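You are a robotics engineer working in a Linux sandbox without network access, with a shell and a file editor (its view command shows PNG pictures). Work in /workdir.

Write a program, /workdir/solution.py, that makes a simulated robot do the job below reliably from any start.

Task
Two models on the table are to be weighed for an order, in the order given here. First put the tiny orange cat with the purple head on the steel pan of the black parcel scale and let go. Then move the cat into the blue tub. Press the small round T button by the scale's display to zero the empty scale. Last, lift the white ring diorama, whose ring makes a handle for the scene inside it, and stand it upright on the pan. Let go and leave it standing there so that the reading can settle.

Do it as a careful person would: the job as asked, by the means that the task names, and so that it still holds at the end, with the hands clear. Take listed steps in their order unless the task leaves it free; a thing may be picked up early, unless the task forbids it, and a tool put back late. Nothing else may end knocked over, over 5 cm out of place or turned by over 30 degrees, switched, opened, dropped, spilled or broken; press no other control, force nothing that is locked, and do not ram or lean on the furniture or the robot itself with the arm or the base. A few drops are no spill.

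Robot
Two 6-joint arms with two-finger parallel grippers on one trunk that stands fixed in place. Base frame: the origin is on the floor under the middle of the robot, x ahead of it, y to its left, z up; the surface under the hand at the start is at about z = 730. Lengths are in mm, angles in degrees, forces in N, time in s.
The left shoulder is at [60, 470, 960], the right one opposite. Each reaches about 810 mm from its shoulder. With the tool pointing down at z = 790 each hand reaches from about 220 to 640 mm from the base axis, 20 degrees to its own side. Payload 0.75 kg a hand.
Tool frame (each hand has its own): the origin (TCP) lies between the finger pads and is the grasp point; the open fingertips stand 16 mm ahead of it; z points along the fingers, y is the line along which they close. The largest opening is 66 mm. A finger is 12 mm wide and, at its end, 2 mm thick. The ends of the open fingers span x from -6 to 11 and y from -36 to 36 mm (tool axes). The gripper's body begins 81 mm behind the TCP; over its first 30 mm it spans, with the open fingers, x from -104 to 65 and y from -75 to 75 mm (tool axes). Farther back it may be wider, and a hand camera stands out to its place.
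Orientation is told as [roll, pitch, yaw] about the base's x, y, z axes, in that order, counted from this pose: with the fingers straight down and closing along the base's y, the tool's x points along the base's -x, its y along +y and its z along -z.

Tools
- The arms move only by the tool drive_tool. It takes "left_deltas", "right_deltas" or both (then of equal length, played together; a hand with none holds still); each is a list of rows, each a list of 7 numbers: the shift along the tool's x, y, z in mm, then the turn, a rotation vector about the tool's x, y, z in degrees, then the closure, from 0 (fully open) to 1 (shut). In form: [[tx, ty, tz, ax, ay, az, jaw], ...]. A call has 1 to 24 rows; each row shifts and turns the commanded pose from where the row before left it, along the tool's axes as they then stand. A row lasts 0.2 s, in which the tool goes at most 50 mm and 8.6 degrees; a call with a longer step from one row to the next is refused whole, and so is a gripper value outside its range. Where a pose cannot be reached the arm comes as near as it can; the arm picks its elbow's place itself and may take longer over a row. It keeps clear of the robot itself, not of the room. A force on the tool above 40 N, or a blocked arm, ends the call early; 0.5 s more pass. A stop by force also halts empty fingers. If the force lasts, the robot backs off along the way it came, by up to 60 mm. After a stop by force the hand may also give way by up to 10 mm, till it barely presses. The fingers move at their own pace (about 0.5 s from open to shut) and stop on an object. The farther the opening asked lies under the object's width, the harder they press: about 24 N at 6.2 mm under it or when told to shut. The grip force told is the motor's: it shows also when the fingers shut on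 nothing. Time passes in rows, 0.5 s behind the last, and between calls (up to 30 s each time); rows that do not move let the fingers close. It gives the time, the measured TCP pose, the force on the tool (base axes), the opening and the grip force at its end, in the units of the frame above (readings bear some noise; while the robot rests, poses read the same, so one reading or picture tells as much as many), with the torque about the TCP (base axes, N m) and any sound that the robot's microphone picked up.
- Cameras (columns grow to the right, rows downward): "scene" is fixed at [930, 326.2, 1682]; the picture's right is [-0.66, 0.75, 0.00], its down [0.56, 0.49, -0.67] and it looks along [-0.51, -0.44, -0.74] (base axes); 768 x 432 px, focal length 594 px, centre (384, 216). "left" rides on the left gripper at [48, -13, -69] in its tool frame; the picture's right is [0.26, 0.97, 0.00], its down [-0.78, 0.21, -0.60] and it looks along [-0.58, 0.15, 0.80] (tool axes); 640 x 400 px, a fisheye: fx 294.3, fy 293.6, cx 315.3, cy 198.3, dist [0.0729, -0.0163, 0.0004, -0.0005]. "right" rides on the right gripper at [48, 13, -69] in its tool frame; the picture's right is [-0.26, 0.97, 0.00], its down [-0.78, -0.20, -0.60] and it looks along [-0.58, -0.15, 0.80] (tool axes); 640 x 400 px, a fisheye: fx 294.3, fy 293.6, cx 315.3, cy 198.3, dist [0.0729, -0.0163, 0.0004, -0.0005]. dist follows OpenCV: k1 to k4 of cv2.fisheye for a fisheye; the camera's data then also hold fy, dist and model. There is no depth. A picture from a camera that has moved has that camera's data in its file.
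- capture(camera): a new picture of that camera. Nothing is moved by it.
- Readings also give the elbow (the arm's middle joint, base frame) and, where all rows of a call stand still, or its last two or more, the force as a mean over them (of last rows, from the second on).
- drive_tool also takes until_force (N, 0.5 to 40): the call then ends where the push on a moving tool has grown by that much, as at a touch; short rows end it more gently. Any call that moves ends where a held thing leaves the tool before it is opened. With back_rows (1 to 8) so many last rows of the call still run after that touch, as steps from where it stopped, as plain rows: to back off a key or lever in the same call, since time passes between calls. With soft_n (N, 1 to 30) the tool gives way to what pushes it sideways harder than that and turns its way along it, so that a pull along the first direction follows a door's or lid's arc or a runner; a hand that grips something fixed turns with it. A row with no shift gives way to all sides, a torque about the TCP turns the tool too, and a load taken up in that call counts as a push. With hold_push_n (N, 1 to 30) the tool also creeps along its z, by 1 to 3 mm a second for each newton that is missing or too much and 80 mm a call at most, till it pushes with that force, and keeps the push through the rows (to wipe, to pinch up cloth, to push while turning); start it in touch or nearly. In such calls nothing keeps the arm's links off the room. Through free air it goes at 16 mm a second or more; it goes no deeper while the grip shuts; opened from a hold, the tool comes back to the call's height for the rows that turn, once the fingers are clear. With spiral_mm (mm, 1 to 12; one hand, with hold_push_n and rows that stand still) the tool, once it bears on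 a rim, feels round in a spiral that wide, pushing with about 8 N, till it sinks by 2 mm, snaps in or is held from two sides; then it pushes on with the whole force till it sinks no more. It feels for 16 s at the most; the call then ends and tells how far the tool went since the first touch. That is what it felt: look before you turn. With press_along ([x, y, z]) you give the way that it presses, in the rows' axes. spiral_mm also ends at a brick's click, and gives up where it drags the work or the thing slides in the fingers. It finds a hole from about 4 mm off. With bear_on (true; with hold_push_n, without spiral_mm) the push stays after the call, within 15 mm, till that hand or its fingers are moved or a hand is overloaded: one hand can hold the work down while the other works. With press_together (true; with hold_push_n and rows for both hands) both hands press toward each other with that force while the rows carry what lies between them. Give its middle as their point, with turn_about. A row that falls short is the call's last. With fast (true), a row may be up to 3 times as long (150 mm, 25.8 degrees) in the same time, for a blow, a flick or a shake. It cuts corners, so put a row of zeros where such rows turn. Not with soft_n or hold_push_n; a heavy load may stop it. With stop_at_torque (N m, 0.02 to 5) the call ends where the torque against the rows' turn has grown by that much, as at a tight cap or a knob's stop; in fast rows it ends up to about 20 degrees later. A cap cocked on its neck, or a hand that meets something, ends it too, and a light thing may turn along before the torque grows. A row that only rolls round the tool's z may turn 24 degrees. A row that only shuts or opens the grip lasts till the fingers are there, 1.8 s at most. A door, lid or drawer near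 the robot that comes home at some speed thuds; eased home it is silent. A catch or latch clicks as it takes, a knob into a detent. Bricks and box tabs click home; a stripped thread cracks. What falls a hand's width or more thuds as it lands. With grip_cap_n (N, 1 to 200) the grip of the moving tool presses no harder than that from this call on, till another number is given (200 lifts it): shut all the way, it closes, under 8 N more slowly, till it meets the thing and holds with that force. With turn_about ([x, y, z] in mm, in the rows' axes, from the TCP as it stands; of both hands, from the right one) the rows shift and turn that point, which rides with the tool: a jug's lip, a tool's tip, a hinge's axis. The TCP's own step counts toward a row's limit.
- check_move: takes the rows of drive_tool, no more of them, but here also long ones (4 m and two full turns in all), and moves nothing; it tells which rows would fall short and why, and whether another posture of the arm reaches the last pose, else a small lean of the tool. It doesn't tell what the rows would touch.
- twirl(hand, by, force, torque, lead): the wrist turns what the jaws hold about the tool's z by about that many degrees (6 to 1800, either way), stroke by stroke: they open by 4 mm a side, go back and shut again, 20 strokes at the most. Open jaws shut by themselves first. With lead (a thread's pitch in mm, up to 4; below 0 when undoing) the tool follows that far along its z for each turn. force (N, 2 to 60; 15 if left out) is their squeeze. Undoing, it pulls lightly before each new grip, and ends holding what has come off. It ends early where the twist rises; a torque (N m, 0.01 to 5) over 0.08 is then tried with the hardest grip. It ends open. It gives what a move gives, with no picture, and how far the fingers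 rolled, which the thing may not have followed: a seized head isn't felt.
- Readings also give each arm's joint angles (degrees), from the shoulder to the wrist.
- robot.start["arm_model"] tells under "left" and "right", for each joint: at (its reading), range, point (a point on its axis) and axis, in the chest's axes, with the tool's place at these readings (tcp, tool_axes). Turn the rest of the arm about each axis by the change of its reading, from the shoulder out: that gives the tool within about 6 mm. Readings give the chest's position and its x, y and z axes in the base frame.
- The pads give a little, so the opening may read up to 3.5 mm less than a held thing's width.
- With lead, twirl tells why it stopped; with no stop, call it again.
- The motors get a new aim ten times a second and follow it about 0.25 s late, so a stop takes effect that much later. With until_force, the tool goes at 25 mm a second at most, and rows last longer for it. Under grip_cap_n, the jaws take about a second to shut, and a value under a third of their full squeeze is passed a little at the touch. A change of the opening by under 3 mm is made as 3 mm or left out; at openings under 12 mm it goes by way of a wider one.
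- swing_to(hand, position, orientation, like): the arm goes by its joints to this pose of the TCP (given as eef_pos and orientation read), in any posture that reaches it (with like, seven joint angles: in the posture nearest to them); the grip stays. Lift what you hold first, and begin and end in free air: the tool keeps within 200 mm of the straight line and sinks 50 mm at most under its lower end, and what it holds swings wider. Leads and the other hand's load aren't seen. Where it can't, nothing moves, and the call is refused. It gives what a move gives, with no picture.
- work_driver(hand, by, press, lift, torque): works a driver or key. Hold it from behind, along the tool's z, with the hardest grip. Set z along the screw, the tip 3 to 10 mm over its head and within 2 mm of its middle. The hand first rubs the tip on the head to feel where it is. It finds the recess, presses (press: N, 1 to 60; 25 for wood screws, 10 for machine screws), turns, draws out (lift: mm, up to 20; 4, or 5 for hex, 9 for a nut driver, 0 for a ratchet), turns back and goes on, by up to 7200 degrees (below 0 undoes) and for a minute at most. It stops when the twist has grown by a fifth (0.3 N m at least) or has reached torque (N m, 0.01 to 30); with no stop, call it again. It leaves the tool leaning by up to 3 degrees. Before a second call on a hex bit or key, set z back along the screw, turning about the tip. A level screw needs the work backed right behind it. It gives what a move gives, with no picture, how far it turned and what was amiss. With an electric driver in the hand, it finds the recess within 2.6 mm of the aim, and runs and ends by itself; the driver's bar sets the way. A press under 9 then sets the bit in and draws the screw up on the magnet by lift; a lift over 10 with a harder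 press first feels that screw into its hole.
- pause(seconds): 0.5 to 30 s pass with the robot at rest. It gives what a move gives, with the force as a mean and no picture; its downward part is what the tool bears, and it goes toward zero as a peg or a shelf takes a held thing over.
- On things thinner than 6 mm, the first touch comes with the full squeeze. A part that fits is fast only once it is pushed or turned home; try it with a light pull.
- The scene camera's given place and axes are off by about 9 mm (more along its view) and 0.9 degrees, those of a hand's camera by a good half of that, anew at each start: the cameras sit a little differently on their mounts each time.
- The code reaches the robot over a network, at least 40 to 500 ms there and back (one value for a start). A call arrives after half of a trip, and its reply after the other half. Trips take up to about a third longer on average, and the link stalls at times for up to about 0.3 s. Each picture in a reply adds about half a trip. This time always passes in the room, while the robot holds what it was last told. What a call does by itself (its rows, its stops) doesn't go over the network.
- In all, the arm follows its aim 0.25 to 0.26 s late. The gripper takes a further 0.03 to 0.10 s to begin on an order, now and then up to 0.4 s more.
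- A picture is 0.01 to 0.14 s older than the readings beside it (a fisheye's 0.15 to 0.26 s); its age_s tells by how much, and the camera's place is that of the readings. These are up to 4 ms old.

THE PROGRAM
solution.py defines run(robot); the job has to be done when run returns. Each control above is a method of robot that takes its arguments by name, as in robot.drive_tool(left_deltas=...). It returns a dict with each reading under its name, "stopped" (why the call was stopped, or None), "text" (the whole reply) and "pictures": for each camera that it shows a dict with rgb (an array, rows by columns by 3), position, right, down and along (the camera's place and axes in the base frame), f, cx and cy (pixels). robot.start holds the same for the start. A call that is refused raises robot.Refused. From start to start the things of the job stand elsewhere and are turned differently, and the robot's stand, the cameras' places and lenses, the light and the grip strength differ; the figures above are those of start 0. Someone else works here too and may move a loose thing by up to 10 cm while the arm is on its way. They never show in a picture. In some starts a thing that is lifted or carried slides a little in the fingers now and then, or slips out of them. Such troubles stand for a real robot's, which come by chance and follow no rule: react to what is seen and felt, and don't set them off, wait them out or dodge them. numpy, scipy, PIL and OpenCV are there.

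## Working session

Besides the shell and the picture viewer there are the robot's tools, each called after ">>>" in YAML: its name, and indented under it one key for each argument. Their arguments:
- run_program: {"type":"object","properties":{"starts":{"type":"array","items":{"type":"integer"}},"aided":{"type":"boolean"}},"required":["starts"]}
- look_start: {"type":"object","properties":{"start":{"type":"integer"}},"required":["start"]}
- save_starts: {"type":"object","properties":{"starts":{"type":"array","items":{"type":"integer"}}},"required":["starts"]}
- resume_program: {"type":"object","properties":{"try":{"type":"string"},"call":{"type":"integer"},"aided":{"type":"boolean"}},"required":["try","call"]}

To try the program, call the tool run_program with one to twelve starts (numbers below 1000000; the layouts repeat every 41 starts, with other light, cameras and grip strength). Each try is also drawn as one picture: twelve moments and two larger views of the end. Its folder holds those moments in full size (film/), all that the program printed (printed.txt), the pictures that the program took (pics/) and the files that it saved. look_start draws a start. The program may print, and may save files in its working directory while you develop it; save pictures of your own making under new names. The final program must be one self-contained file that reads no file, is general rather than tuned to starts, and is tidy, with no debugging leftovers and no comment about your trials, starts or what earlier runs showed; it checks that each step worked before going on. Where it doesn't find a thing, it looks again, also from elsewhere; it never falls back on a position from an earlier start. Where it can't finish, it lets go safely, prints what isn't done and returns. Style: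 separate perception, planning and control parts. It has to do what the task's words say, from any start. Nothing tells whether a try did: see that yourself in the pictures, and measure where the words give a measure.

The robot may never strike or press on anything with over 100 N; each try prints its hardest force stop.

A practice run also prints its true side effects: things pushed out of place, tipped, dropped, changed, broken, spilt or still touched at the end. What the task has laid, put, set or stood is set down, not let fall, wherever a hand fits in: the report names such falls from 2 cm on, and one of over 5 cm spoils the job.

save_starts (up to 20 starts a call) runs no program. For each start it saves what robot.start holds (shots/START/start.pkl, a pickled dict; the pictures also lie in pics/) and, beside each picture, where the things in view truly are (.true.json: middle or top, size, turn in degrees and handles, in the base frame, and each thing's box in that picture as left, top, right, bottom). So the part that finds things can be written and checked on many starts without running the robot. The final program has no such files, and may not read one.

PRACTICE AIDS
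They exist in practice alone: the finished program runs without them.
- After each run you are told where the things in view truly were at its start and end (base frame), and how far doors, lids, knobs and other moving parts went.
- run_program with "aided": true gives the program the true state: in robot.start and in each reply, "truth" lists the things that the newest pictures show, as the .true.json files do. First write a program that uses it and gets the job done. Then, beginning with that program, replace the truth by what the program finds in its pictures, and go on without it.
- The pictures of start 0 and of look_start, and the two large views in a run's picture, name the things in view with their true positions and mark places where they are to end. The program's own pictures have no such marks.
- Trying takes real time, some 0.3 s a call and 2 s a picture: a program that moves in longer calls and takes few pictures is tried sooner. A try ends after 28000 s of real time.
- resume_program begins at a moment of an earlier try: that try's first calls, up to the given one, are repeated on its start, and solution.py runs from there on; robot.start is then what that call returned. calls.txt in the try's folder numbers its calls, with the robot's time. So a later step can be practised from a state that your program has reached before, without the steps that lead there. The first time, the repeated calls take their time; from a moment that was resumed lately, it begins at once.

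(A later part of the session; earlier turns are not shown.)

>>> run_program:
  starts: [123,124,125,126,127,128,129,130,131,132,133,134]
  aided: false

```text
start 123: the program ran to its end; ended at 514 s after 230 calls; force stops 0; side effects: none; picture: runs/014_start123/film.png
truly, at the start (base frame, mm): model cat middle [329.0, 164.0, 750.0], turned 49.0 degrees; parcel scale pan top [438.0, -220.0, 748.0], turned -90.0 degrees; sorting tub middle [748.0, -259.0, 770.0], turned -85.0 degrees; parcel scale tare button middle [334.0, -275.0, 749.0], slid to -0.0 (shut 0.0, open 2.0); ring diorama middle [504.0, 32.0, 829.0], turned 4.0 degrees; model mushroom middle [465.0, 123.0, 761.0], turned -105.0 degrees; model turtle middle [386.0, 142.0, 738.0], turned -121.0 degrees; model penguin middle [385.0, 200.0, 747.0], turned -144.0 degrees; model frog middle [450.0, 190.0, 745.0], turned -142.0 degrees; model crystal middle [495.0, 229.0, 751.0], turned -139.0 degrees; first jointed lizard sixth link middle [610.0, 102.0, 735.0], turned to -14.0 degrees (shut -30.0, open 30.0); parcel scale middle [420.0, -220.0, 739.0], turned -90.0 degrees; first jointed lizard fifth link middle [638.0, 114.0, 736.0], turned to -22.0 degrees (shut -30.0, open 30.0); second jointed lizard sixth link middle [645.0, 70.0, 735.0], turned to -14.0 degrees (shut -30.0, open 30.0); first jointed lizard fourth link middle [660.0, 133.0, 736.0], turned to -16.0 degrees (shut -30.0, open 30.0); second jointed lizard fifth link middle [672.0, 71.0, 735.0], turned to -22.0 degrees (shut -30.0, open 30.0)
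truly, at the end (base frame, mm): model cat middle [700.0, -278.0, 754.0], turned 36.0 degrees; parcel scale pan top [438.0, -220.0, 748.0], turned -90.0 degrees; sorting tub middle [748.0, -259.0, 770.0], turned -85.0 degrees; parcel scale tare button middle [334.0, -275.0, 749.0], slid to -0.0 (shut 0.0, open 2.0); ring diorama middle [437.0, -218.0, 847.0], turned -70.0 degrees; parcel scale middle [420.0, -220.0, 739.0], turned -90.0 degrees; model penguin middle [385.0, 200.0, 747.0], turned -144.0 degrees; model frog middle [450.0, 190.0, 745.0], turned -142.0 degrees; model turtle middle [386.0, 142.0, 738.0], turned -121.0 degrees; model mushroom middle [465.0, 123.0, 761.0], turned -105.0 degrees
truly, parts that move: parcel scale tare button slides from 0 (shut) to 2 (open) mm: -0 at the start, -0 to 2 on the way, -0 at the end; first jointed lizard sixth link turns from -30 (shut) to 30 (open) degrees: -14 at the start, -14 to -14 on the way, -14 at the end; first jointed lizard fifth link turns from -30 (shut) to 30 (open) degrees: -22 at the start, -22 to -22 on the way, -22 at the end; second jointed lizard sixth link turns from -30 (shut) to 30 (open) degrees: -14 at the start, -14 to -14 on the way, -14 at the end; first jointed lizard fourth link turns from -30 (shut) to 30 (open) degrees: -16 at the start, -16 to -16 on the way, -16 at the end; second jointed lizard fifth link turns from -30 (shut) to 30 (open) degrees: -22 at the start, -22 to -22 on the way, -22 at the end; second jointed lizard fourth link turns from -30 (shut) to 30 (open) degrees: -16 at the start, -16 to -16 on the way, -16 at the end; first jointed lizard third link turns from -30 (shut) to 30 (open) degrees: 8 at the start, 8 to 8 on the way, 8 at the end
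Trying again: stopped in row 10 (right hand): the held thing left the tool; the commanded pose is now the measured one
Trying again: stopped in row 9 (right hand): the held thing left the tool; the commanded pose is now the measured one

start 124: the program ran to its end; ended at 378 s after 172 calls; force stops 0; side effects: none; picture: runs/014_start124/film.png
truly, at the start (base frame, mm): model cat middle [378.0, -3.0, 750.0], turned 83.0 degrees; parcel scale pan top [438.0, -170.0, 748.0], turned -90.0 degrees; sorting tub middle [736.0, -272.0, 770.0], turned 79.0 degrees; parcel scale tare button middle [334.0, -225.0, 749.0], slid to -0.0 (shut 0.0, open 2.0); ring diorama middle [566.0, 12.0, 829.0], turned 39.0 degrees; model mushroom middle [465.0, 173.0, 761.0], turned -105.0 degrees; model turtle middle [386.0, 192.0, 738.0], turned -121.0 degrees; parcel scale middle [420.0, -170.0, 739.0], turned -90.0 degrees; model penguin middle [385.0, 250.0, 747.0], turned -144.0 degrees; model frog middle [450.0, 240.0, 745.0], turned -142.0 degrees; model crystal middle [495.0, 279.0, 751.0], turned -139.0 degrees; first jointed lizard sixth link middle [610.0, 152.0, 735.0], turned to -14.0 degrees (shut -30.0, open 30.0); second jointed lizard sixth link middle [645.0, 120.0, 735.0], turned to -14.0 degrees (shut -30.0, open 30.0); first jointed lizard fifth link middle [638.0, 164.0, 736.0], turned to -22.0 degrees (shut -30.0, open 30.0); second jointed lizard fifth link middle [672.0, 121.0, 735.0], turned to -22.0 degrees (shut -30.0, open 30.0); first jointed lizard fourth link middle [660.0, 183.0, 736.0], turned to -16.0 degrees (shut -30.0, open 30.0)
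truly, at the end (base frame, mm): model cat middle [657.0, -271.0, 754.0], turned 87.0 degrees; parcel scale pan top [438.0, -170.0, 748.0], turned -90.0 degrees; sorting tub middle [736.0, -272.0, 770.0], turned 79.0 degrees; parcel scale tare button middle [334.0, -225.0, 749.0], slid to -0.0 (shut 0.0, open 2.0); ring diorama middle [441.0, -166.0, 847.0], turned -60.0 degrees; model penguin middle [385.0, 250.0, 747.0], turned -144.0 degrees; model crystal middle [495.0, 279.0, 751.0], turned -139.0 degrees; model frog middle [450.0, 240.0, 745.0], turned -142.0 degrees; model turtle middle [386.0, 192.0, 738.0], turned -121.0 degrees; model mushroom middle [465.0, 173.0, 761.0], turned -105.0 degrees; parcel scale middle [420.0, -170.0, 739.0], turned -90.0 degrees
truly, parts that move: parcel scale tare button slides from 0 (shut) to 2 (open) mm: -0 at the start, -0 to 2 on the way, -0 at the end; first jointed lizard sixth link turns from -30 (shut) to 30 (open) degrees: -14 at the start, -14 to -14 on the way, -14 at the end; second jointed lizard sixth link turns from -30 (shut) to 30 (open) degrees: -14 at the start, -14 to -14 on the way, -14 at the end; first jointed lizard fifth link turns from -30 (shut) to 30 (open) degrees: -22 at the start, -22 to -22 on the way, -22 at the end; second jointed lizard fifth link turns from -30 (shut) to 30 (open) degrees: -22 at the start, -22 to -22 on the way, -22 at the end; first jointed lizard fourth link turns from -30 (shut) to 30 (open) degrees: -16 at the start, -16 to -16 on the way, -16 at the end; second jointed lizard fourth link turns from -30 (shut) to 30 (open) degrees: -16 at the start, -16 to -16 on the way, -16 at the end; first jointed lizard third link turns from -30 (shut) to 30 (open) degrees: 8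 at the start, 8 to 8 on the way, 8 at the end

start 125: the program ran to its end; ended at 367 s after 171 calls; force stops 0; side effects: none; picture: runs/014_start125/film.png
truly, at the start (base frame, mm): model cat middle [423.0, 107.0, 750.0], turned -165.0 degrees; parcel scale pan top [438.0, -170.0, 748.0], turned -90.0 degrees; sorting tub middle [680.0, -291.0, 770.0], turned 11.0 degrees; parcel scale tare button middle [334.0, -225.0, 749.0], slid to -0.0 (shut 0.0, open 2.0); ring diorama middle [547.0, 4.0, 829.0], turned 8.0 degrees; model mushroom middle [465.0, 173.0, 761.0], turned -105.0 degrees; model turtle middle [386.0, 192.0, 738.0], turned -121.0 degrees; parcel scale middle [420.0, -170.0, 739.0], turned -90.0 degrees; model penguin middle [385.0, 250.0, 747.0], turned -144.0 degrees; model frog middle [450.0, 240.0, 745.0], turned -142.0 degrees; model crystal middle [495.0, 279.0, 751.0], turned -139.0 degrees; first jointed lizard sixth link middle [610.0, 152.0, 735.0], turned to -14.0 degrees (shut -30.0, open 30.0); second jointed lizard sixth link middle [645.0, 120.0, 735.0], turned to -14.0 degrees (shut -30.0, open 30.0); first jointed lizard fifth link middle [638.0, 164.0, 736.0], turned to -22.0 degrees (shut -30.0, open 30.0); second jointed lizard fifth link middle [672.0, 121.0, 735.0], turned to -22.0 degrees (shut -30.0, open 30.0); first jointed lizard fourth link middle [660.0, 183.0, 736.0], turned to -16.0 degrees (shut -30.0, open 30.0)
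truly, at the end (base frame, mm): model cat middle [719.0, -305.0, 754.0], turned -31.0 degrees; parcel scale pan top [438.0, -170.0, 748.0], turned -90.0 degrees; sorting tub middle [680.0, -291.0, 770.0], turned 11.0 degrees; parcel scale tare button middle [334.0, -225.0, 749.0], slid to -0.0 (shut 0.0, open 2.0); ring diorama middle [441.0, -169.0, 847.0], turned -60.0 degrees; model penguin middle [385.0, 250.0, 747.0], turned -144.0 degrees; model frog middle [450.0, 240.0, 745.0], turned -142.0 degrees; model turtle middle [386.0, 192.0, 738.0], turned -121.0 degrees; model mushroom middle [465.0, 173.0, 761.0], turned -105.0 degrees; parcel scale middle [420.0, -170.0, 739.0], turned -90.0 degrees
truly, parts that move: parcel scale tare button slides from 0 (shut) to 2 (open) mm: -0 at the start, -0 to 2 on the way, -0 at the end; first jointed lizard sixth link turns from -30 (shut) to 30 (open) degrees: -14 at the start, -14 to -14 on the way, -14 at the end; second jointed lizard sixth link turns from -30 (shut) to 30 (open) degrees: -14 at the start, -14 to -14 on the way, -14 at the end; first jointed lizard fifth link turns from -30 (shut) to 30 (open) degrees: -22 at the start, -22 to -22 on the way, -22 at the end; second jointed lizard fifth link turns from -30 (shut) to 30 (open) degrees: -22 at the start, -22 to -22 on the way, -22 at the end; first jointed lizard fourth link turns from -30 (shut) to 30 (open) degrees: -16 at the start, -16 to -16 on the way, -16 at the end; first jointed lizard second link turns from -30 (shut) to 30 (open) degrees: 18 at the start, 18 to 18 on the way, 18 at the end; first jointed lizard third link turns from -30 (shut) to 30 (open) degrees: 8 at the start, 8 to 8 on the way, 8 at the end
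Trying again: the cat is not where it was
Trying again: the cat is not where it was

start 126: the program ran to its end; ended at 401 s after 177 calls; force stops 0; side effects: none; picture: runs/014_start126/film.png
truly, at the start (base frame, mm): model cat middle [276.0, 252.0, 750.0], turned 88.0 degrees; parcel scale pan top [388.0, -170.0, 748.0], turned -90.0 degrees; sorting tub middle [644.0, -279.0, 770.0], turned 98.0 degrees; parcel scale tare button middle [284.0, -225.0, 749.0], slid to -0.0 (shut 0.0, open 2.0); ring diorama middle [398.0, 12.0, 829.0], turned 164.0 degrees; model mushroom middle [415.0, 173.0, 761.0], turned -105.0 degrees; model turtle middle [336.0, 192.0, 738.0], turned -121.0 degrees; parcel scale middle [370.0, -170.0, 739.0], turned -90.0 degrees; model frog middle [400.0, 240.0, 745.0], turned -142.0 degrees; model penguin middle [335.0, 250.0, 747.0], turned -144.0 degrees; first jointed lizard sixth link middle [560.0, 152.0, 735.0], turned to -14.0 degrees (shut -30.0, open 30.0); model crystal middle [445.0, 279.0, 751.0], turned -139.0 degrees; second jointed lizard sixth link middle [595.0, 120.0, 735.0], turned to -14.0 degrees (shut -30.0, open 30.0); first jointed lizard fifth link middle [588.0, 164.0, 736.0], turned to -22.0 degrees (shut -30.0, open 30.0); second jointed lizard fifth link middle [622.0, 121.0, 735.0], turned to -22.0 degrees (shut -30.0, open 30.0); first jointed lizard fourth link middle [610.0, 183.0, 736.0], turned to -16.0 degrees (shut -30.0, open 30.0)
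truly, at the end (base frame, mm): model cat middle [623.0, -264.0, 754.0], turned 120.0 degrees; parcel scale pan top [388.0, -170.0, 748.0], turned -90.0 degrees; sorting tub middle [645.0, -279.0, 770.0], turned 98.0 degrees; parcel scale tare button middle [284.0, -225.0, 749.0], slid to -0.0 (shut 0.0, open 2.0); ring diorama middle [387.0, -169.0, 847.0], turned 120.0 degrees; model crystal middle [445.0, 279.0, 751.0], turned -139.0 degrees; model penguin middle [335.0, 250.0, 747.0], turned -144.0 degrees; model frog middle [400.0, 240.0, 745.0], turned -142.0 degrees; model turtle middle [336.0, 192.0, 738.0], turned -121.0 degrees; model mushroom middle [415.0, 173.0, 761.0], turned -105.0 degrees; parcel scale middle [370.0, -170.0, 739.0], turned -90.0 degrees
truly, parts that move: parcel scale tare button slides from 0 (shut) to 2 (open) mm: -0 at the start, -0 to 2 on the way, -0 at the end; first jointed lizard sixth link turns from -30 (shut) to 30 (open) degrees: -14 at the start, -14 to -14 on the way, -14 at the end; second jointed lizard sixth link turns from -30 (shut) to 30 (open) degrees: -14 at the start, -14 to -14 on the way, -14 at the end; first jointed lizard fifth link turns from -30 (shut) to 30 (open) degrees: -22 at the start, -22 to -22 on the way, -22 at the end; second jointed lizard fifth link turns from -30 (shut) to 30 (open) degrees: -22 at the start, -22 to -22 on the way, -22 at the end; first jointed lizard fourth link turns from -30 (shut) to 30 (open) degrees: -16 at the start, -16 to -16 on the way, -16 at the end; first jointed lizard third link turns from -30 (shut) to 30 (open) degrees: 8 at the start, 8 to 8 on the way, 8 at the end; first jointed lizard second link turns from -30 (shut) to 30 (open) degrees: 18 at the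 start, 18 to 18 on the way, 18 at the end

start 127: the program ran to its end; ended at 427 s after 178 calls; force stops 0; side effects: none; picture: runs/014_start127/film.png
truly, at the start (base frame, mm): model cat middle [317.0, 109.0, 750.0], turned 155.0 degrees; parcel scale pan top [438.0, -170.0, 748.0], turned -90.0 degrees; sorting tub middle [691.0, -187.0, 770.0], turned 94.0 degrees; parcel scale tare button middle [334.0, -225.0, 749.0], slid to -0.0 (shut 0.0, open 2.0); ring diorama middle [538.0, 26.0, 829.0], turned 169.0 degrees; parcel scale middle [420.0, -170.0, 739.0], turned -90.0 degrees; model turtle middle [386.0, 192.0, 738.0], turned -121.0 degrees; model mushroom middle [465.0, 173.0, 761.0], turned -105.0 degrees; model penguin middle [385.0, 250.0, 747.0], turned -144.0 degrees; model frog middle [450.0, 240.0, 745.0], turned -142.0 degrees; model crystal middle [495.0, 279.0, 751.0], turned -139.0 degrees
truly, at the end (base frame, mm): model cat middle [646.0, -192.0, 754.0], turned -141.0 degrees; parcel scale pan top [438.0, -170.0, 748.0], turned -90.0 degrees; sorting tub middle [691.0, -187.0, 770.0], turned 94.0 degrees; parcel scale tare button middle [334.0, -225.0, 749.0], slid to -0.0 (shut 0.0, open 2.0); ring diorama middle [440.0, -165.0, 847.0], turned 130.0 degrees; model penguin middle [385.0, 250.0, 747.0], turned -144.0 degrees; model crystal middle [495.0, 279.0, 751.0], turned -139.0 degrees; model frog middle [450.0, 240.0, 745.0], turned -142.0 degrees; model turtle middle [386.0, 192.0, 738.0], turned -121.0 degrees; model mushroom middle [465.0, 173.0, 761.0], turned -105.0 degrees; parcel scale middle [420.0, -170.0, 739.0], turned -90.0 degrees
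truly, parts that move: parcel scale tare button slides from 0 (shut) to 2 (open) mm: -0 at the start, -0 to 2 on the way, -0 at the end; first jointed lizard sixth link turns from -30 (shut) to 30 (open) degrees: -14 at the start, -14 to -14 on the way, -14 at the end; second jointed lizard sixth link turns from -30 (shut) to 30 (open) degrees: -14 at the start, -14 to -14 on the way, -14 at the end; second jointed lizard fifth link turns from -30 (shut) to 30 (open) degrees: -22 at the start, -22 to -22 on the way, -22 at the end; second jointed lizard fourth link turns from -30 (shut) to 30 (open) degrees: -16 at the start, -16 to -16 on the way, -16 at the end; first jointed lizard fifth link turns from -30 (shut) to 30 (open) degrees: -22 at the start, -22 to -22 on the way, -22 at the end; first jointed lizard fourth link turns from -30 (shut) to 30 (open) degrees: -16 at the start, -16 to -16 on the way, -16 at the end; second jointed lizard third link turns from -30 (shut) to 30 (open) degrees: 8 at the start, 8 to 8 on the way, 8 at the end

start 128: the program ran to its end; ended at 515 s after 178 calls; force stops 0; side effects: none; picture: runs/014_start128/film.png
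truly, at the start (base frame, mm): model cat middle [386.0, 105.0, 750.0], turned -159.0 degrees; parcel scale pan top [438.0, -170.0, 748.0], turned -90.0 degrees; sorting tub middle [701.0, -238.0, 770.0], turned 28.0 degrees; parcel scale tare button middle [334.0, -225.0, 749.0], slid to -0.0 (shut 0.0, open 2.0); ring diorama middle [515.0, 72.0, 829.0], turned 11.0 degrees; model mushroom middle [465.0, 173.0, 761.0], turned -105.0 degrees; model turtle middle [386.0, 192.0, 738.0], turned -121.0 degrees; model penguin middle [385.0, 250.0, 747.0], turned -144.0 degrees; model frog middle [450.0, 240.0, 745.0], turned -142.0 degrees; model crystal middle [495.0, 279.0, 751.0], turned -139.0 degrees; parcel scale middle [420.0, -170.0, 739.0], turned -90.0 degrees; first jointed lizard sixth link middle [610.0, 152.0, 735.0], turned to -14.0 degrees (shut -30.0, open 30.0); first jointed lizard fifth link middle [638.0, 164.0, 736.0], turned to -22.0 degrees (shut -30.0, open 30.0); second jointed lizard sixth link middle [645.0, 120.0, 735.0], turned to -14.0 degrees (shut -30.0, open 30.0); first jointed lizard fourth link middle [660.0, 183.0, 736.0], turned to -16.0 degrees (shut -30.0, open 30.0); second jointed lizard fifth link middle [672.0, 121.0, 735.0], turned to -22.0 degrees (shut -30.0, open 30.0)
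truly, at the end (base frame, mm): model cat middle [649.0, -218.0, 754.0], turned -10.0 degrees; parcel scale pan top [438.0, -170.0, 748.0], turned -90.0 degrees; sorting tub middle [701.0, -238.0, 770.0], turned 28.0 degrees; parcel scale tare button middle [334.0, -225.0, 749.0], slid to -0.0 (shut 0.0, open 2.0); ring diorama middle [515.0, 72.0, 829.0], turned 11.0 degrees; model penguin middle [385.0, 250.0, 747.0], turned -144.0 degrees; model crystal middle [495.0, 279.0, 751.0], turned -139.0 degrees; model frog middle [450.0, 240.0, 745.0], turned -142.0 degrees; model turtle middle [386.0, 192.0, 738.0], turned -121.0 degrees; model mushroom middle [465.0, 173.0, 761.0], turned -105.0 degrees; parcel scale middle [420.0, -170.0, 739.0], turned -90.0 degrees
truly, parts that move: parcel scale tare button slides from 0 (shut) to 2 (open) mm: -0 at the start, -0 to 2 on the way, -0 at the end; first jointed lizard sixth link turns from -30 (shut) to 30 (open) degrees: -14 at the start, -14 to -14 on the way, -14 at the end; first jointed lizard fifth link turns from -30 (shut) to 30 (open) degrees: -22 at the start, -22 to -22 on the way, -22 at the end; second jointed lizard sixth link turns from -30 (shut) to 30 (open) degrees: -14 at the start, -14 to -14 on the way, -14 at the end; first jointed lizard fourth link turns from -30 (shut) to 30 (open) degrees: -16 at the start, -16 to -16 on the way, -16 at the end; second jointed lizard fifth link turns from -30 (shut) to 30 (open) degrees: -22 at the start, -22 to -22 on the way, -22 at the end; first jointed lizard third link turns from -30 (shut) to 30 (open) degrees: 8 at the start, 8 to 8 on the way, 8 at the end; first jointed lizard second link turns from -30 (shut) to 30 (open) degrees: 18 at the start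, 18 to 18 on the way, 18 at the end
Trying again: no grip on the ring was found
Trying again: no grip on the ring was found
Trying again: no grip on the ring was found
Trying again: no grip on the ring was found
Trying again: no grip on the ring was found
Trying again: no grip on the ring was found
Trying again: no grip on the ring was found
Trying again: no grip on the ring was found
Trying again: no grip on the ring was found
Trying again: no grip on the ring was found
Trying again: no grip on the ring was found
Trying again: no grip on the ring was found
Trying again: no grip on the ring was found
Trying again: no grip on the ring was found
Not done (no grip on the ring was found): stand the ring on the pan.

start 129: the program ran to its end; ended at 490 s after 201 calls; force stops 0; side effects: none; picture: runs/014_start129/film.png
truly, at the start (base frame, mm): model cat middle [344.0, 43.0, 750.0], turned -176.0 degrees; parcel scale pan top [438.0, -170.0, 748.0], turned -90.0 degrees; sorting tub middle [758.0, -293.0, 770.0], turned 90.0 degrees; parcel scale tare button middle [334.0, -225.0, 749.0], slid to -0.0 (shut 0.0, open 2.0); ring diorama middle [482.0, 44.0, 829.0], turned -11.0 degrees; model mushroom middle [465.0, 173.0, 761.0], turned -105.0 degrees; model turtle middle [386.0, 192.0, 738.0], turned -121.0 degrees; parcel scale middle [420.0, -170.0, 739.0], turned -90.0 degrees; model penguin middle [385.0, 250.0, 747.0], turned -144.0 degrees; model frog middle [450.0, 240.0, 745.0], turned -142.0 degrees; model crystal middle [495.0, 279.0, 751.0], turned -139.0 degrees; first jointed lizard sixth link middle [610.0, 152.0, 735.0], turned to -14.0 degrees (shut -30.0, open 30.0); second jointed lizard sixth link middle [645.0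, 120.0, 735.0], turned to -14.0 degrees (shut -30.0, open 30.0); first jointed lizard fifth link middle [638.0, 164.0, 736.0], turned to -22.0 degrees (shut -30.0, open 30.0); second jointed lizard fifth link middle [672.0, 121.0, 735.0], turned to -22.0 degrees (shut -30.0, open 30.0); first jointed lizard fourth link middle [660.0, 183.0, 736.0], turned to -16.0 degrees (shut -30.0, open 30.0)
truly, at the end (base frame, mm): model cat middle [698.0, -308.0, 745.0], turned -151.0 degrees; parcel scale pan top [438.0, -170.0, 748.0], turned -90.0 degrees; sorting tub middle [758.0, -293.0, 770.0], turned 90.0 degrees; parcel scale tare button middle [334.0, -225.0, 749.0], slid to -0.0 (shut 0.0, open 2.0); ring diorama middle [439.0, -156.0, 847.0], turned -50.0 degrees; model penguin middle [385.0, 250.0, 747.0], turned -144.0 degrees; model crystal middle [495.0, 279.0, 751.0], turned -139.0 degrees; model turtle middle [386.0, 192.0, 738.0], turned -121.0 degrees; model mushroom middle [465.0, 173.0, 761.0], turned -105.0 degrees; parcel scale middle [420.0, -170.0, 739.0], turned -90.0 degrees
truly, parts that move: parcel scale tare button slides from 0 (shut) to 2 (open) mm: -0 at the start, -0 to 2 on the way, -0 at the end; first jointed lizard sixth link turns from -30 (shut) to 30 (open) degrees: -14 at the start, -14 to -14 on the way, -14 at the end; second jointed lizard sixth link turns from -30 (shut) to 30 (open) degrees: -14 at the start, -14 to -14 on the way, -14 at the end; first jointed lizard fifth link turns from -30 (shut) to 30 (open) degrees: -22 at the start, -22 to -22 on the way, -22 at the end; second jointed lizard fifth link turns from -30 (shut) to 30 (open) degrees: -22 at the start, -22 to -22 on the way, -22 at the end; first jointed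 lizard fourth link turns from -30 (shut) to 30 (open) degrees: -16 at the start, -16 to -16 on the way, -16 at the end; first jointed lizard third link turns from -30 (shut) to 30 (open) degrees: 8 at the start, 8 to 8 on the way, 8 at the end; first jointed lizard second link turns from -30 (shut) to 30 (open) degrees: 18 at the start, 18 to 18 on the way, 18 at the end
Trying again: stopped in row 8 (right hand): the held thing left the tool; the commanded pose is now the measured one
Trying again: the cat is not where it was

start 130: the program ran to its end; ended at 395 s after 172 calls; force stops 0; side effects: none; picture: runs/014_start130/film.png
truly, at the start (base frame, mm): model cat middle [325.0, 127.0, 750.0], turned 139.0 degrees; parcel scale pan top [438.0, -170.0, 748.0], turned -90.0 degrees; sorting tub middle [711.0, -217.0, 770.0], turned -88.0 degrees; parcel scale tare button middle [334.0, -225.0, 749.0], slid to -0.0 (shut 0.0, open 2.0); ring diorama middle [432.0, -5.0, 829.0], turned -174.0 degrees; model mushroom middle [465.0, 173.0, 761.0], turned -105.0 degrees; model turtle middle [386.0, 192.0, 738.0], turned -121.0 degrees; parcel scale middle [420.0, -170.0, 739.0], turned -90.0 degrees; model penguin middle [385.0, 250.0, 747.0], turned -144.0 degrees; model frog middle [450.0, 240.0, 745.0], turned -142.0 degrees; model crystal middle [495.0, 279.0, 751.0], turned -139.0 degrees; first jointed lizard sixth link middle [610.0, 152.0, 735.0], turned to -14.0 degrees (shut -30.0, open 30.0); second jointed lizard sixth link middle [645.0, 120.0, 735.0], turned to -14.0 degrees (shut -30.0, open 30.0); first jointed lizard fifth link middle [638.0, 164.0, 736.0], turned to -22.0 degrees (shut -30.0, open 30.0); second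 jointed lizard fifth link middle [672.0, 121.0, 735.0], turned to -22.0 degrees (shut -30.0, open 30.0); first jointed lizard fourth link middle [660.0, 183.0, 736.0], turned to -16.0 degrees (shut -30.0, open 30.0)
truly, at the end (base frame, mm): model cat middle [673.0, -221.0, 754.0], turned -80.0 degrees; parcel scale pan top [438.0, -170.0, 748.0], turned -90.0 degrees; sorting tub middle [711.0, -217.0, 770.0], turned -88.0 degrees; parcel scale tare button middle [334.0, -225.0, 749.0], slid to -0.0 (shut 0.0, open 2.0); ring diorama middle [437.0, -172.0, 847.0], turned 120.0 degrees; model penguin middle [385.0, 250.0, 747.0], turned -144.0 degrees; model crystal middle [495.0, 279.0, 751.0], turned -139.0 degrees; model frog middle [450.0, 240.0, 745.0], turned -142.0 degrees; model turtle middle [386.0, 192.0, 738.0], turned -121.0 degrees; model mushroom middle [465.0, 173.0, 761.0], turned -105.0 degrees; parcel scale middle [420.0, -170.0, 739.0], turned -90.0 degrees
truly, parts that move: parcel scale tare button slides from 0 (shut) to 2 (open) mm: -0 at the start, -0 to 2 on the way, -0 at the end; first jointed lizard sixth link turns from -30 (shut) to 30 (open) degrees: -14 at the start, -14 to -14 on the way, -14 at the end; second jointed lizard sixth link turns from -30 (shut) to 30 (open) degrees: -14 at the start, -14 to -14 on the way, -14 at the end; first jointed lizard fifth link turns from -30 (shut) to 30 (open) degrees: -22 at the start, -22 to -22 on the way, -22 at the end; second jointed lizard fifth link turns from -30 (shut) to 30 (open) degrees: -22 at the start, -22 to -22 on the way, -22 at the end; first jointed lizard fourth link turns from -30 (shut) to 30 (open) degrees: -16 at the start, -16 to -16 on the way, -16 at the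 end; first jointed lizard third link turns from -30 (shut) to 30 (open) degrees: 8 at the start, 8 to 8 on the way, 8 at the end; first jointed lizard second link turns from -30 (shut) to 30 (open) degrees: 18 at the start, 18 to 18 on the way, 18 at the end

start 131: the program ran to its end; ended at 380 s after 176 calls; force stops 0; side effects: none; picture: runs/014_start131/film.png
truly, at the start (base frame, mm): model cat middle [276.0, 14.0, 750.0], turned 74.0 degrees; parcel scale pan top [388.0, -170.0, 748.0], turned -90.0 degrees; sorting tub middle [660.0, -246.0, 770.0], turned -180.0 degrees; parcel scale tare button middle [284.0, -225.0, 749.0], slid to -0.0 (shut 0.0, open 2.0); ring diorama middle [441.0, 44.0, 829.0], turned -22.0 degrees; model mushroom middle [415.0, 173.0, 761.0], turned -105.0 degrees; model turtle middle [336.0, 192.0, 738.0], turned -121.0 degrees; parcel scale middle [370.0, -170.0, 739.0], turned -90.0 degrees; model penguin middle [335.0, 250.0, 747.0], turned -144.0 degrees; model frog middle [400.0, 240.0, 745.0], turned -142.0 degrees; model crystal middle [445.0, 279.0, 751.0], turned -139.0 degrees; first jointed lizard sixth link middle [560.0, 152.0, 735.0], turned to -14.0 degrees (shut -30.0, open 30.0); second jointed lizard sixth link middle [595.0, 120.0, 735.0], turned to -14.0 degrees (shut -30.0, open 30.0)
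truly, at the end (base frame, mm): model cat middle [694.0, -247.0, 754.0], turned -37.0 degrees; parcel scale pan top [388.0, -170.0, 748.0], turned -90.0 degrees; sorting tub middle [661.0, -246.0, 770.0], turned -180.0 degrees; parcel scale tare button middle [284.0, -225.0, 749.0], slid to -0.0 (shut 0.0, open 2.0); ring diorama middle [380.0, -168.0, 847.0], turned -69.0 degrees; model crystal middle [445.0, 279.0, 751.0], turned -139.0 degrees; model penguin middle [335.0, 250.0, 747.0], turned -144.0 degrees; model frog middle [400.0, 240.0, 745.0], turned -142.0 degrees; model turtle middle [336.0, 192.0, 738.0], turned -121.0 degrees; model mushroom middle [415.0, 173.0, 761.0], turned -105.0 degrees; parcel scale middle [370.0, -170.0, 739.0], turned -90.0 degrees
truly, parts that move: parcel scale tare button slides from 0 (shut) to 2 (open) mm: -0 at the start, -0 to 2 on the way, -0 at the end; first jointed lizard sixth link turns from -30 (shut) to 30 (open) degrees: -14 at the start, -14 to -14 on the way, -14 at the end; second jointed lizard sixth link turns from -30 (shut) to 30 (open) degrees: -14 at the start, -14 to -14 on the way, -14 at the end; first jointed lizard fifth link turns from -30 (shut) to 30 (open) degrees: -22 at the start, -22 to -22 on the way, -22 at the end; first jointed lizard fourth link turns from -30 (shut) to 30 (open) degrees: -16 at the start, -16 to -16 on the way, -16 at the end; first jointed lizard third link turns from -30 (shut) to 30 (open) degrees: 8 at the start, 8 to 8 on the way, 8 at the end; first jointed lizard second link turns from -30 (shut) to 30 (open) degrees: 18 at the start, 18 to 18 on the way, 18 at the end; second jointed lizard fifth link turns from -30 (shut) to 30 (open) degrees: -22 at the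 start, -22 to -22 on the way, -22 at the end

start 132: the program ran to its end; ended at 532 s after 188 calls; force stops 0; side effects: cat was dropped, not set down; model cat was let fall 69 cm into its place; picture: runs/014_start132/film.png
truly, at the start (base frame, mm): model cat middle [277.0, 216.0, 750.0], turned -157.0 degrees; parcel scale pan top [388.0, -170.0, 748.0], turned -90.0 degrees; sorting tub middle [675.0, -238.0, 770.0], turned -20.0 degrees; parcel scale tare button middle [284.0, -225.0, 749.0], slid to -0.0 (shut 0.0, open 2.0); ring diorama middle [435.0, 54.0, 829.0], turned -171.0 degrees; model mushroom middle [415.0, 173.0, 761.0], turned -105.0 degrees; model turtle middle [336.0, 192.0, 738.0], turned -121.0 degrees; model frog middle [400.0, 240.0, 745.0], turned -142.0 degrees; model penguin middle [335.0, 250.0, 747.0], turned -144.0 degrees; parcel scale middle [370.0, -170.0, 739.0], turned -90.0 degrees; model crystal middle [445.0, 279.0, 751.0], turned -139.0 degrees; first jointed lizard sixth link middle [560.0, 152.0, 735.0], turned to -14.0 degrees (shut -30.0, open 30.0); second jointed lizard sixth link middle [595.0, 120.0, 735.0], turned to -14.0 degrees (shut -30.0, open 30.0); first jointed lizard fifth link middle [588.0, 164.0, 736.0], turned to -22.0 degrees (shut -30.0, open 30.0); second jointed lizard fifth link middle [622.0, 121.0, 735.0], turned to -22.0 degrees (shut -30.0, open 30.0); first jointed lizard fourth link middle [610.0, 183.0, 736.0], turned to -16.0 degrees (shut -30.0, open 30.0)
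truly, at the end (base frame, mm): model cat middle [172.0, -43.0, 56.0], turned -78.0 degrees; parcel scale pan top [388.0, -170.0, 748.0], turned -90.0 degrees; sorting tub middle [675.0, -238.0, 770.0], turned -20.0 degrees; parcel scale tare button middle [284.0, -225.0, 749.0], slid to -0.0 (shut 0.0, open 2.0); ring diorama middle [435.0, 54.0, 829.0], turned -171.0 degrees; model crystal middle [445.0, 279.0, 751.0], turned -139.0 degrees; model penguin middle [335.0, 250.0, 747.0], turned -144.0 degrees; model frog middle [400.0, 240.0, 745.0], turned -142.0 degrees; model turtle middle [336.0, 192.0, 738.0], turned -121.0 degrees; model mushroom middle [415.0, 173.0, 761.0], turned -105.0 degrees; parcel scale middle [370.0, -170.0, 739.0], turned -90.0 degrees
truly, parts that move: parcel scale tare button slides from 0 (shut) to 2 (open) mm: -0 at the start, -0 to -0 on the way, -0 at the end; first jointed lizard sixth link turns from -30 (shut) to 30 (open) degrees: -14 at the start, -14 to -14 on the way, -14 at the end; second jointed lizard sixth link turns from -30 (shut) to 30 (open) degrees: -14 at the start, -14 to -14 on the way, -14 at the end; first jointed lizard fifth link turns from -30 (shut) to 30 (open) degrees: -22 at the start, -22 to -22 on the way, -22 at the end; second jointed lizard fifth link turns from -30 (shut) to 30 (open) degrees: -22 at the start, -22 to -22 on the way, -22 at the end; first jointed lizard fourth link turns from -30 (shut) to 30 (open) degrees: -16 at the start, -16 to -16 on the way, -16 at the end; first jointed lizard second link turns from -30 (shut) to 30 (open) degrees: 18 at the start, 18 to 18 on the way, 18 at the end; first jointed lizard third link turns from -30 (shut) to 30 (open) degrees: 8 at the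 start, 8 to 8 on the way, 8 at the end
Trying again: the cat is not where it was
Trying again: stopped in row 6 (right hand): the held thing left the tool; the commanded pose is now the measured one
Not done (the cat can't be found): move the cat into the tub; zero the scale; stand the ring on the pan.

start 133: the program ran to its end; ended at 440 s after 178 calls; force stops 0; side effects: none; picture: runs/014_start133/film.png
truly, at the start (base frame, mm): model cat middle [309.0, 109.0, 750.0], turned 7.0 degrees; parcel scale pan top [438.0, -270.0, 748.0], turned -90.0 degrees; sorting tub middle [764.0, -348.0, 770.0], turned 29.0 degrees; parcel scale tare button middle [334.0, -325.0, 749.0], slid to -0.0 (shut 0.0, open 2.0); ring diorama middle [519.0, -58.0, 829.0], turned -151.0 degrees; model turtle middle [386.0, 92.0, 738.0], turned -121.0 degrees; parcel scale middle [420.0, -270.0, 739.0], turned -90.0 degrees; model mushroom middle [465.0, 73.0, 761.0], turned -105.0 degrees; model penguin middle [385.0, 150.0, 747.0], turned -144.0 degrees; model frog middle [450.0, 140.0, 745.0], turned -142.0 degrees; model crystal middle [495.0, 179.0, 751.0], turned -139.0 degrees; first jointed lizard sixth link middle [610.0, 52.0, 735.0], turned to -14.0 degrees (shut -30.0, open 30.0)
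truly, at the end (base frame, mm): model cat middle [680.0, -295.0, 741.0], turned -3.0 degrees; parcel scale pan top [438.0, -270.0, 748.0], turned -90.0 degrees; sorting tub middle [764.0, -348.0, 770.0], turned 29.0 degrees; parcel scale tare button middle [334.0, -325.0, 749.0], slid to -0.0 (shut 0.0, open 2.0); ring diorama middle [439.0, -272.0, 847.0], turned 100.0 degrees; parcel scale middle [420.0, -270.0, 739.0], turned -90.0 degrees; model penguin middle [385.0, 150.0, 747.0], turned -144.0 degrees; model crystal middle [495.0, 179.0, 751.0], turned -139.0 degrees; model frog middle [450.0, 140.0, 745.0], turned -142.0 degrees
truly, parts that move: parcel scale tare button slides from 0 (shut) to 2 (open) mm: -0 at the start, -0 to 2 on the way, -0 at the end; first jointed lizard sixth link turns from -30 (shut) to 30 (open) degrees: -14 at the start, -14 to -14 on the way, -14 at the end; first jointed lizard fifth link turns from -30 (shut) to 30 (open) degrees: -22 at the start, -22 to -22 on the way, -22 at the end; first jointed lizard third link turns from -30 (shut) to 30 (open) degrees: 8 at the start, 8 to 8 on the way, 8 at the end; first jointed lizard second link turns from -30 (shut) to 30 (open) degrees: 18 at the start, 18 to 18 on the way, 18 at the end; first jointed lizard fourth link turns from -30 (shut) to 30 (open) degrees: -16 at the start, -16 to -16 on the way, -16 at the end; second jointed lizard sixth link turns from -30 (shut) to 30 (open) degrees: -14 at the start, -14 to -14 on the way, -14 at the end; second jointed lizard fifth link turns from -30 (shut) to 30 (open) degrees: -22 at the start, -22 to -22 on the way, -22 at the end
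Trying again: the cat is not where it was

start 134: the program ran to its end; ended at 412 s after 183 calls; force stops 0; side effects: none; picture: runs/014_start134/film.png
truly, at the start (base frame, mm): model cat middle [343.0, 131.0, 750.0], turned -30.0 degrees; parcel scale pan top [438.0, -170.0, 748.0], turned -90.0 degrees; sorting tub middle [768.0, -272.0, 770.0], turned -109.0 degrees; parcel scale tare button middle [334.0, -225.0, 749.0], slid to -0.0 (shut 0.0, open 2.0); ring diorama middle [400.0, 37.0, 829.0], turned -5.0 degrees; model turtle middle [386.0, 192.0, 738.0], turned -121.0 degrees; model mushroom middle [465.0, 173.0, 761.0], turned -105.0 degrees; model penguin middle [385.0, 250.0, 747.0], turned -144.0 degrees; model frog middle [450.0, 240.0, 745.0], turned -142.0 degrees; parcel scale middle [420.0, -170.0, 739.0], turned -90.0 degrees; model crystal middle [495.0, 279.0, 751.0], turned -139.0 degrees
truly, at the end (base frame, mm): model cat middle [681.0, -259.0, 754.0], turned 140.0 degrees; parcel scale pan top [438.0, -170.0, 748.0], turned -90.0 degrees; sorting tub middle [768.0, -272.0, 770.0], turned -109.0 degrees; parcel scale tare button middle [334.0, -225.0, 749.0], slid to -0.0 (shut 0.0, open 2.0); ring diorama middle [439.0, -168.0, 847.0], turned -60.0 degrees; model penguin middle [385.0, 250.0, 747.0], turned -144.0 degrees; model crystal middle [495.0, 279.0, 751.0], turned -139.0 degrees; model frog middle [450.0, 240.0, 745.0], turned -142.0 degrees; model turtle middle [386.0, 192.0, 738.0], turned -121.0 degrees; model mushroom middle [465.0, 173.0, 761.0], turned -105.0 degrees; parcel scale middle [420.0, -170.0, 739.0], turned -90.0 degrees
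truly, parts that move: parcel scale tare button slides from 0 (shut) to 2 (open) mm: -0 at the start, -0 to 2 on the way, -0 at the end; first jointed lizard sixth link turns from -30 (shut) to 30 (open) degrees: -14 at the start, -14 to -14 on the way, -14 at the end; first jointed lizard fifth link turns from -30 (shut) to 30 (open) degrees: -22 at the start, -22 to -22 on the way, -22 at the end; first jointed lizard fourth link turns from -30 (shut) to 30 (open) degrees: -16 at the start, -16 to -16 on the way, -16 at the end; first jointed lizard third link turns from -30 (shut) to 30 (open) degrees: 8 at the start, 8 to 8 on the way, 8 at the end; first jointed lizard second link turns from -30 (shut) to 30 (open) degrees: 18 at the start, 18 to 18 on the way, 18 at the end; second jointed lizard sixth link turns from -30 (shut) to 30 (open) degrees: -14 at the start, -14 to -14 on the way, -14 at the end; second jointed lizard fifth link turns from -30 (shut) to 30 (open) degrees: -22 at the start, -22 to -22 on the way, -22 at the end
```

```bash
cd /workdir && ls runs | tail -15 && ls runs/014_start132 runs/014_start132/pics | head -80 && sed -n 1,12p runs/014_start132/calls.txt | cut -c1-250
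```

```text
013_start38
013_start39
013_start40
014_start123
014_start124
014_start125
014_start126
014_start127
014_start128
014_start129
014_start130
014_start131
014_start132
014_start133
014_start134
runs/014_start132:
calls.txt
film
film.png
pics
printed.txt
solution.py

runs/014_start132/pics:
000_left.json
000_left.png
000_right.json
000_right.png
000_scene.json
000_scene.png
008_right.json
008_right.png
012_right.json
012_right.png
015_right.json
015_right.png
019_right.json
019_right.png
024_left.json
024_left.png
027_left.json
027_left.png
032_left.json
032_left.png
036_left.json
036_left.png
042_left.json
042_left.png
046_left.json
046_left.png
049_left.json
049_left.png
050_scene.json
050_scene.png
052_left.json
052_left.png
055_left.json
055_left.png
056_scene.json
056_scene.png
058_left.json
058_left.png
059_scene.json
059_scene.png
061_left.json
061_left.png
065_left.json
065_left.png
073_left.json
073_left.png
074_scene.json
074_scene.png
076_left.json
076_left.png
077_scene.json
077_scene.png
079_left.json
079_left.png
080_scene.json
080_scene.png
082_left.json
082_left.png
097_left.json
097_left.png
104_right.json
104_right.png
109_right.json
109_right.png
111_right.json
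111_right.png
114_right.json
114_right.png
116_right.json
116_right.png
129_right.json
1 3.5 s swing_to
2 9.0 s drive_tool
3 12.7 s drive_tool
4 14.0 s swing_to
5 18.5 s drive_tool
6 18.7 s capture
7 24.8 s drive_tool
8 28.1 s drive_tool
9 28.3 s capture
10 32.4 s drive_tool
11 32.6 s capture
12 38.9 s drive_tool
```

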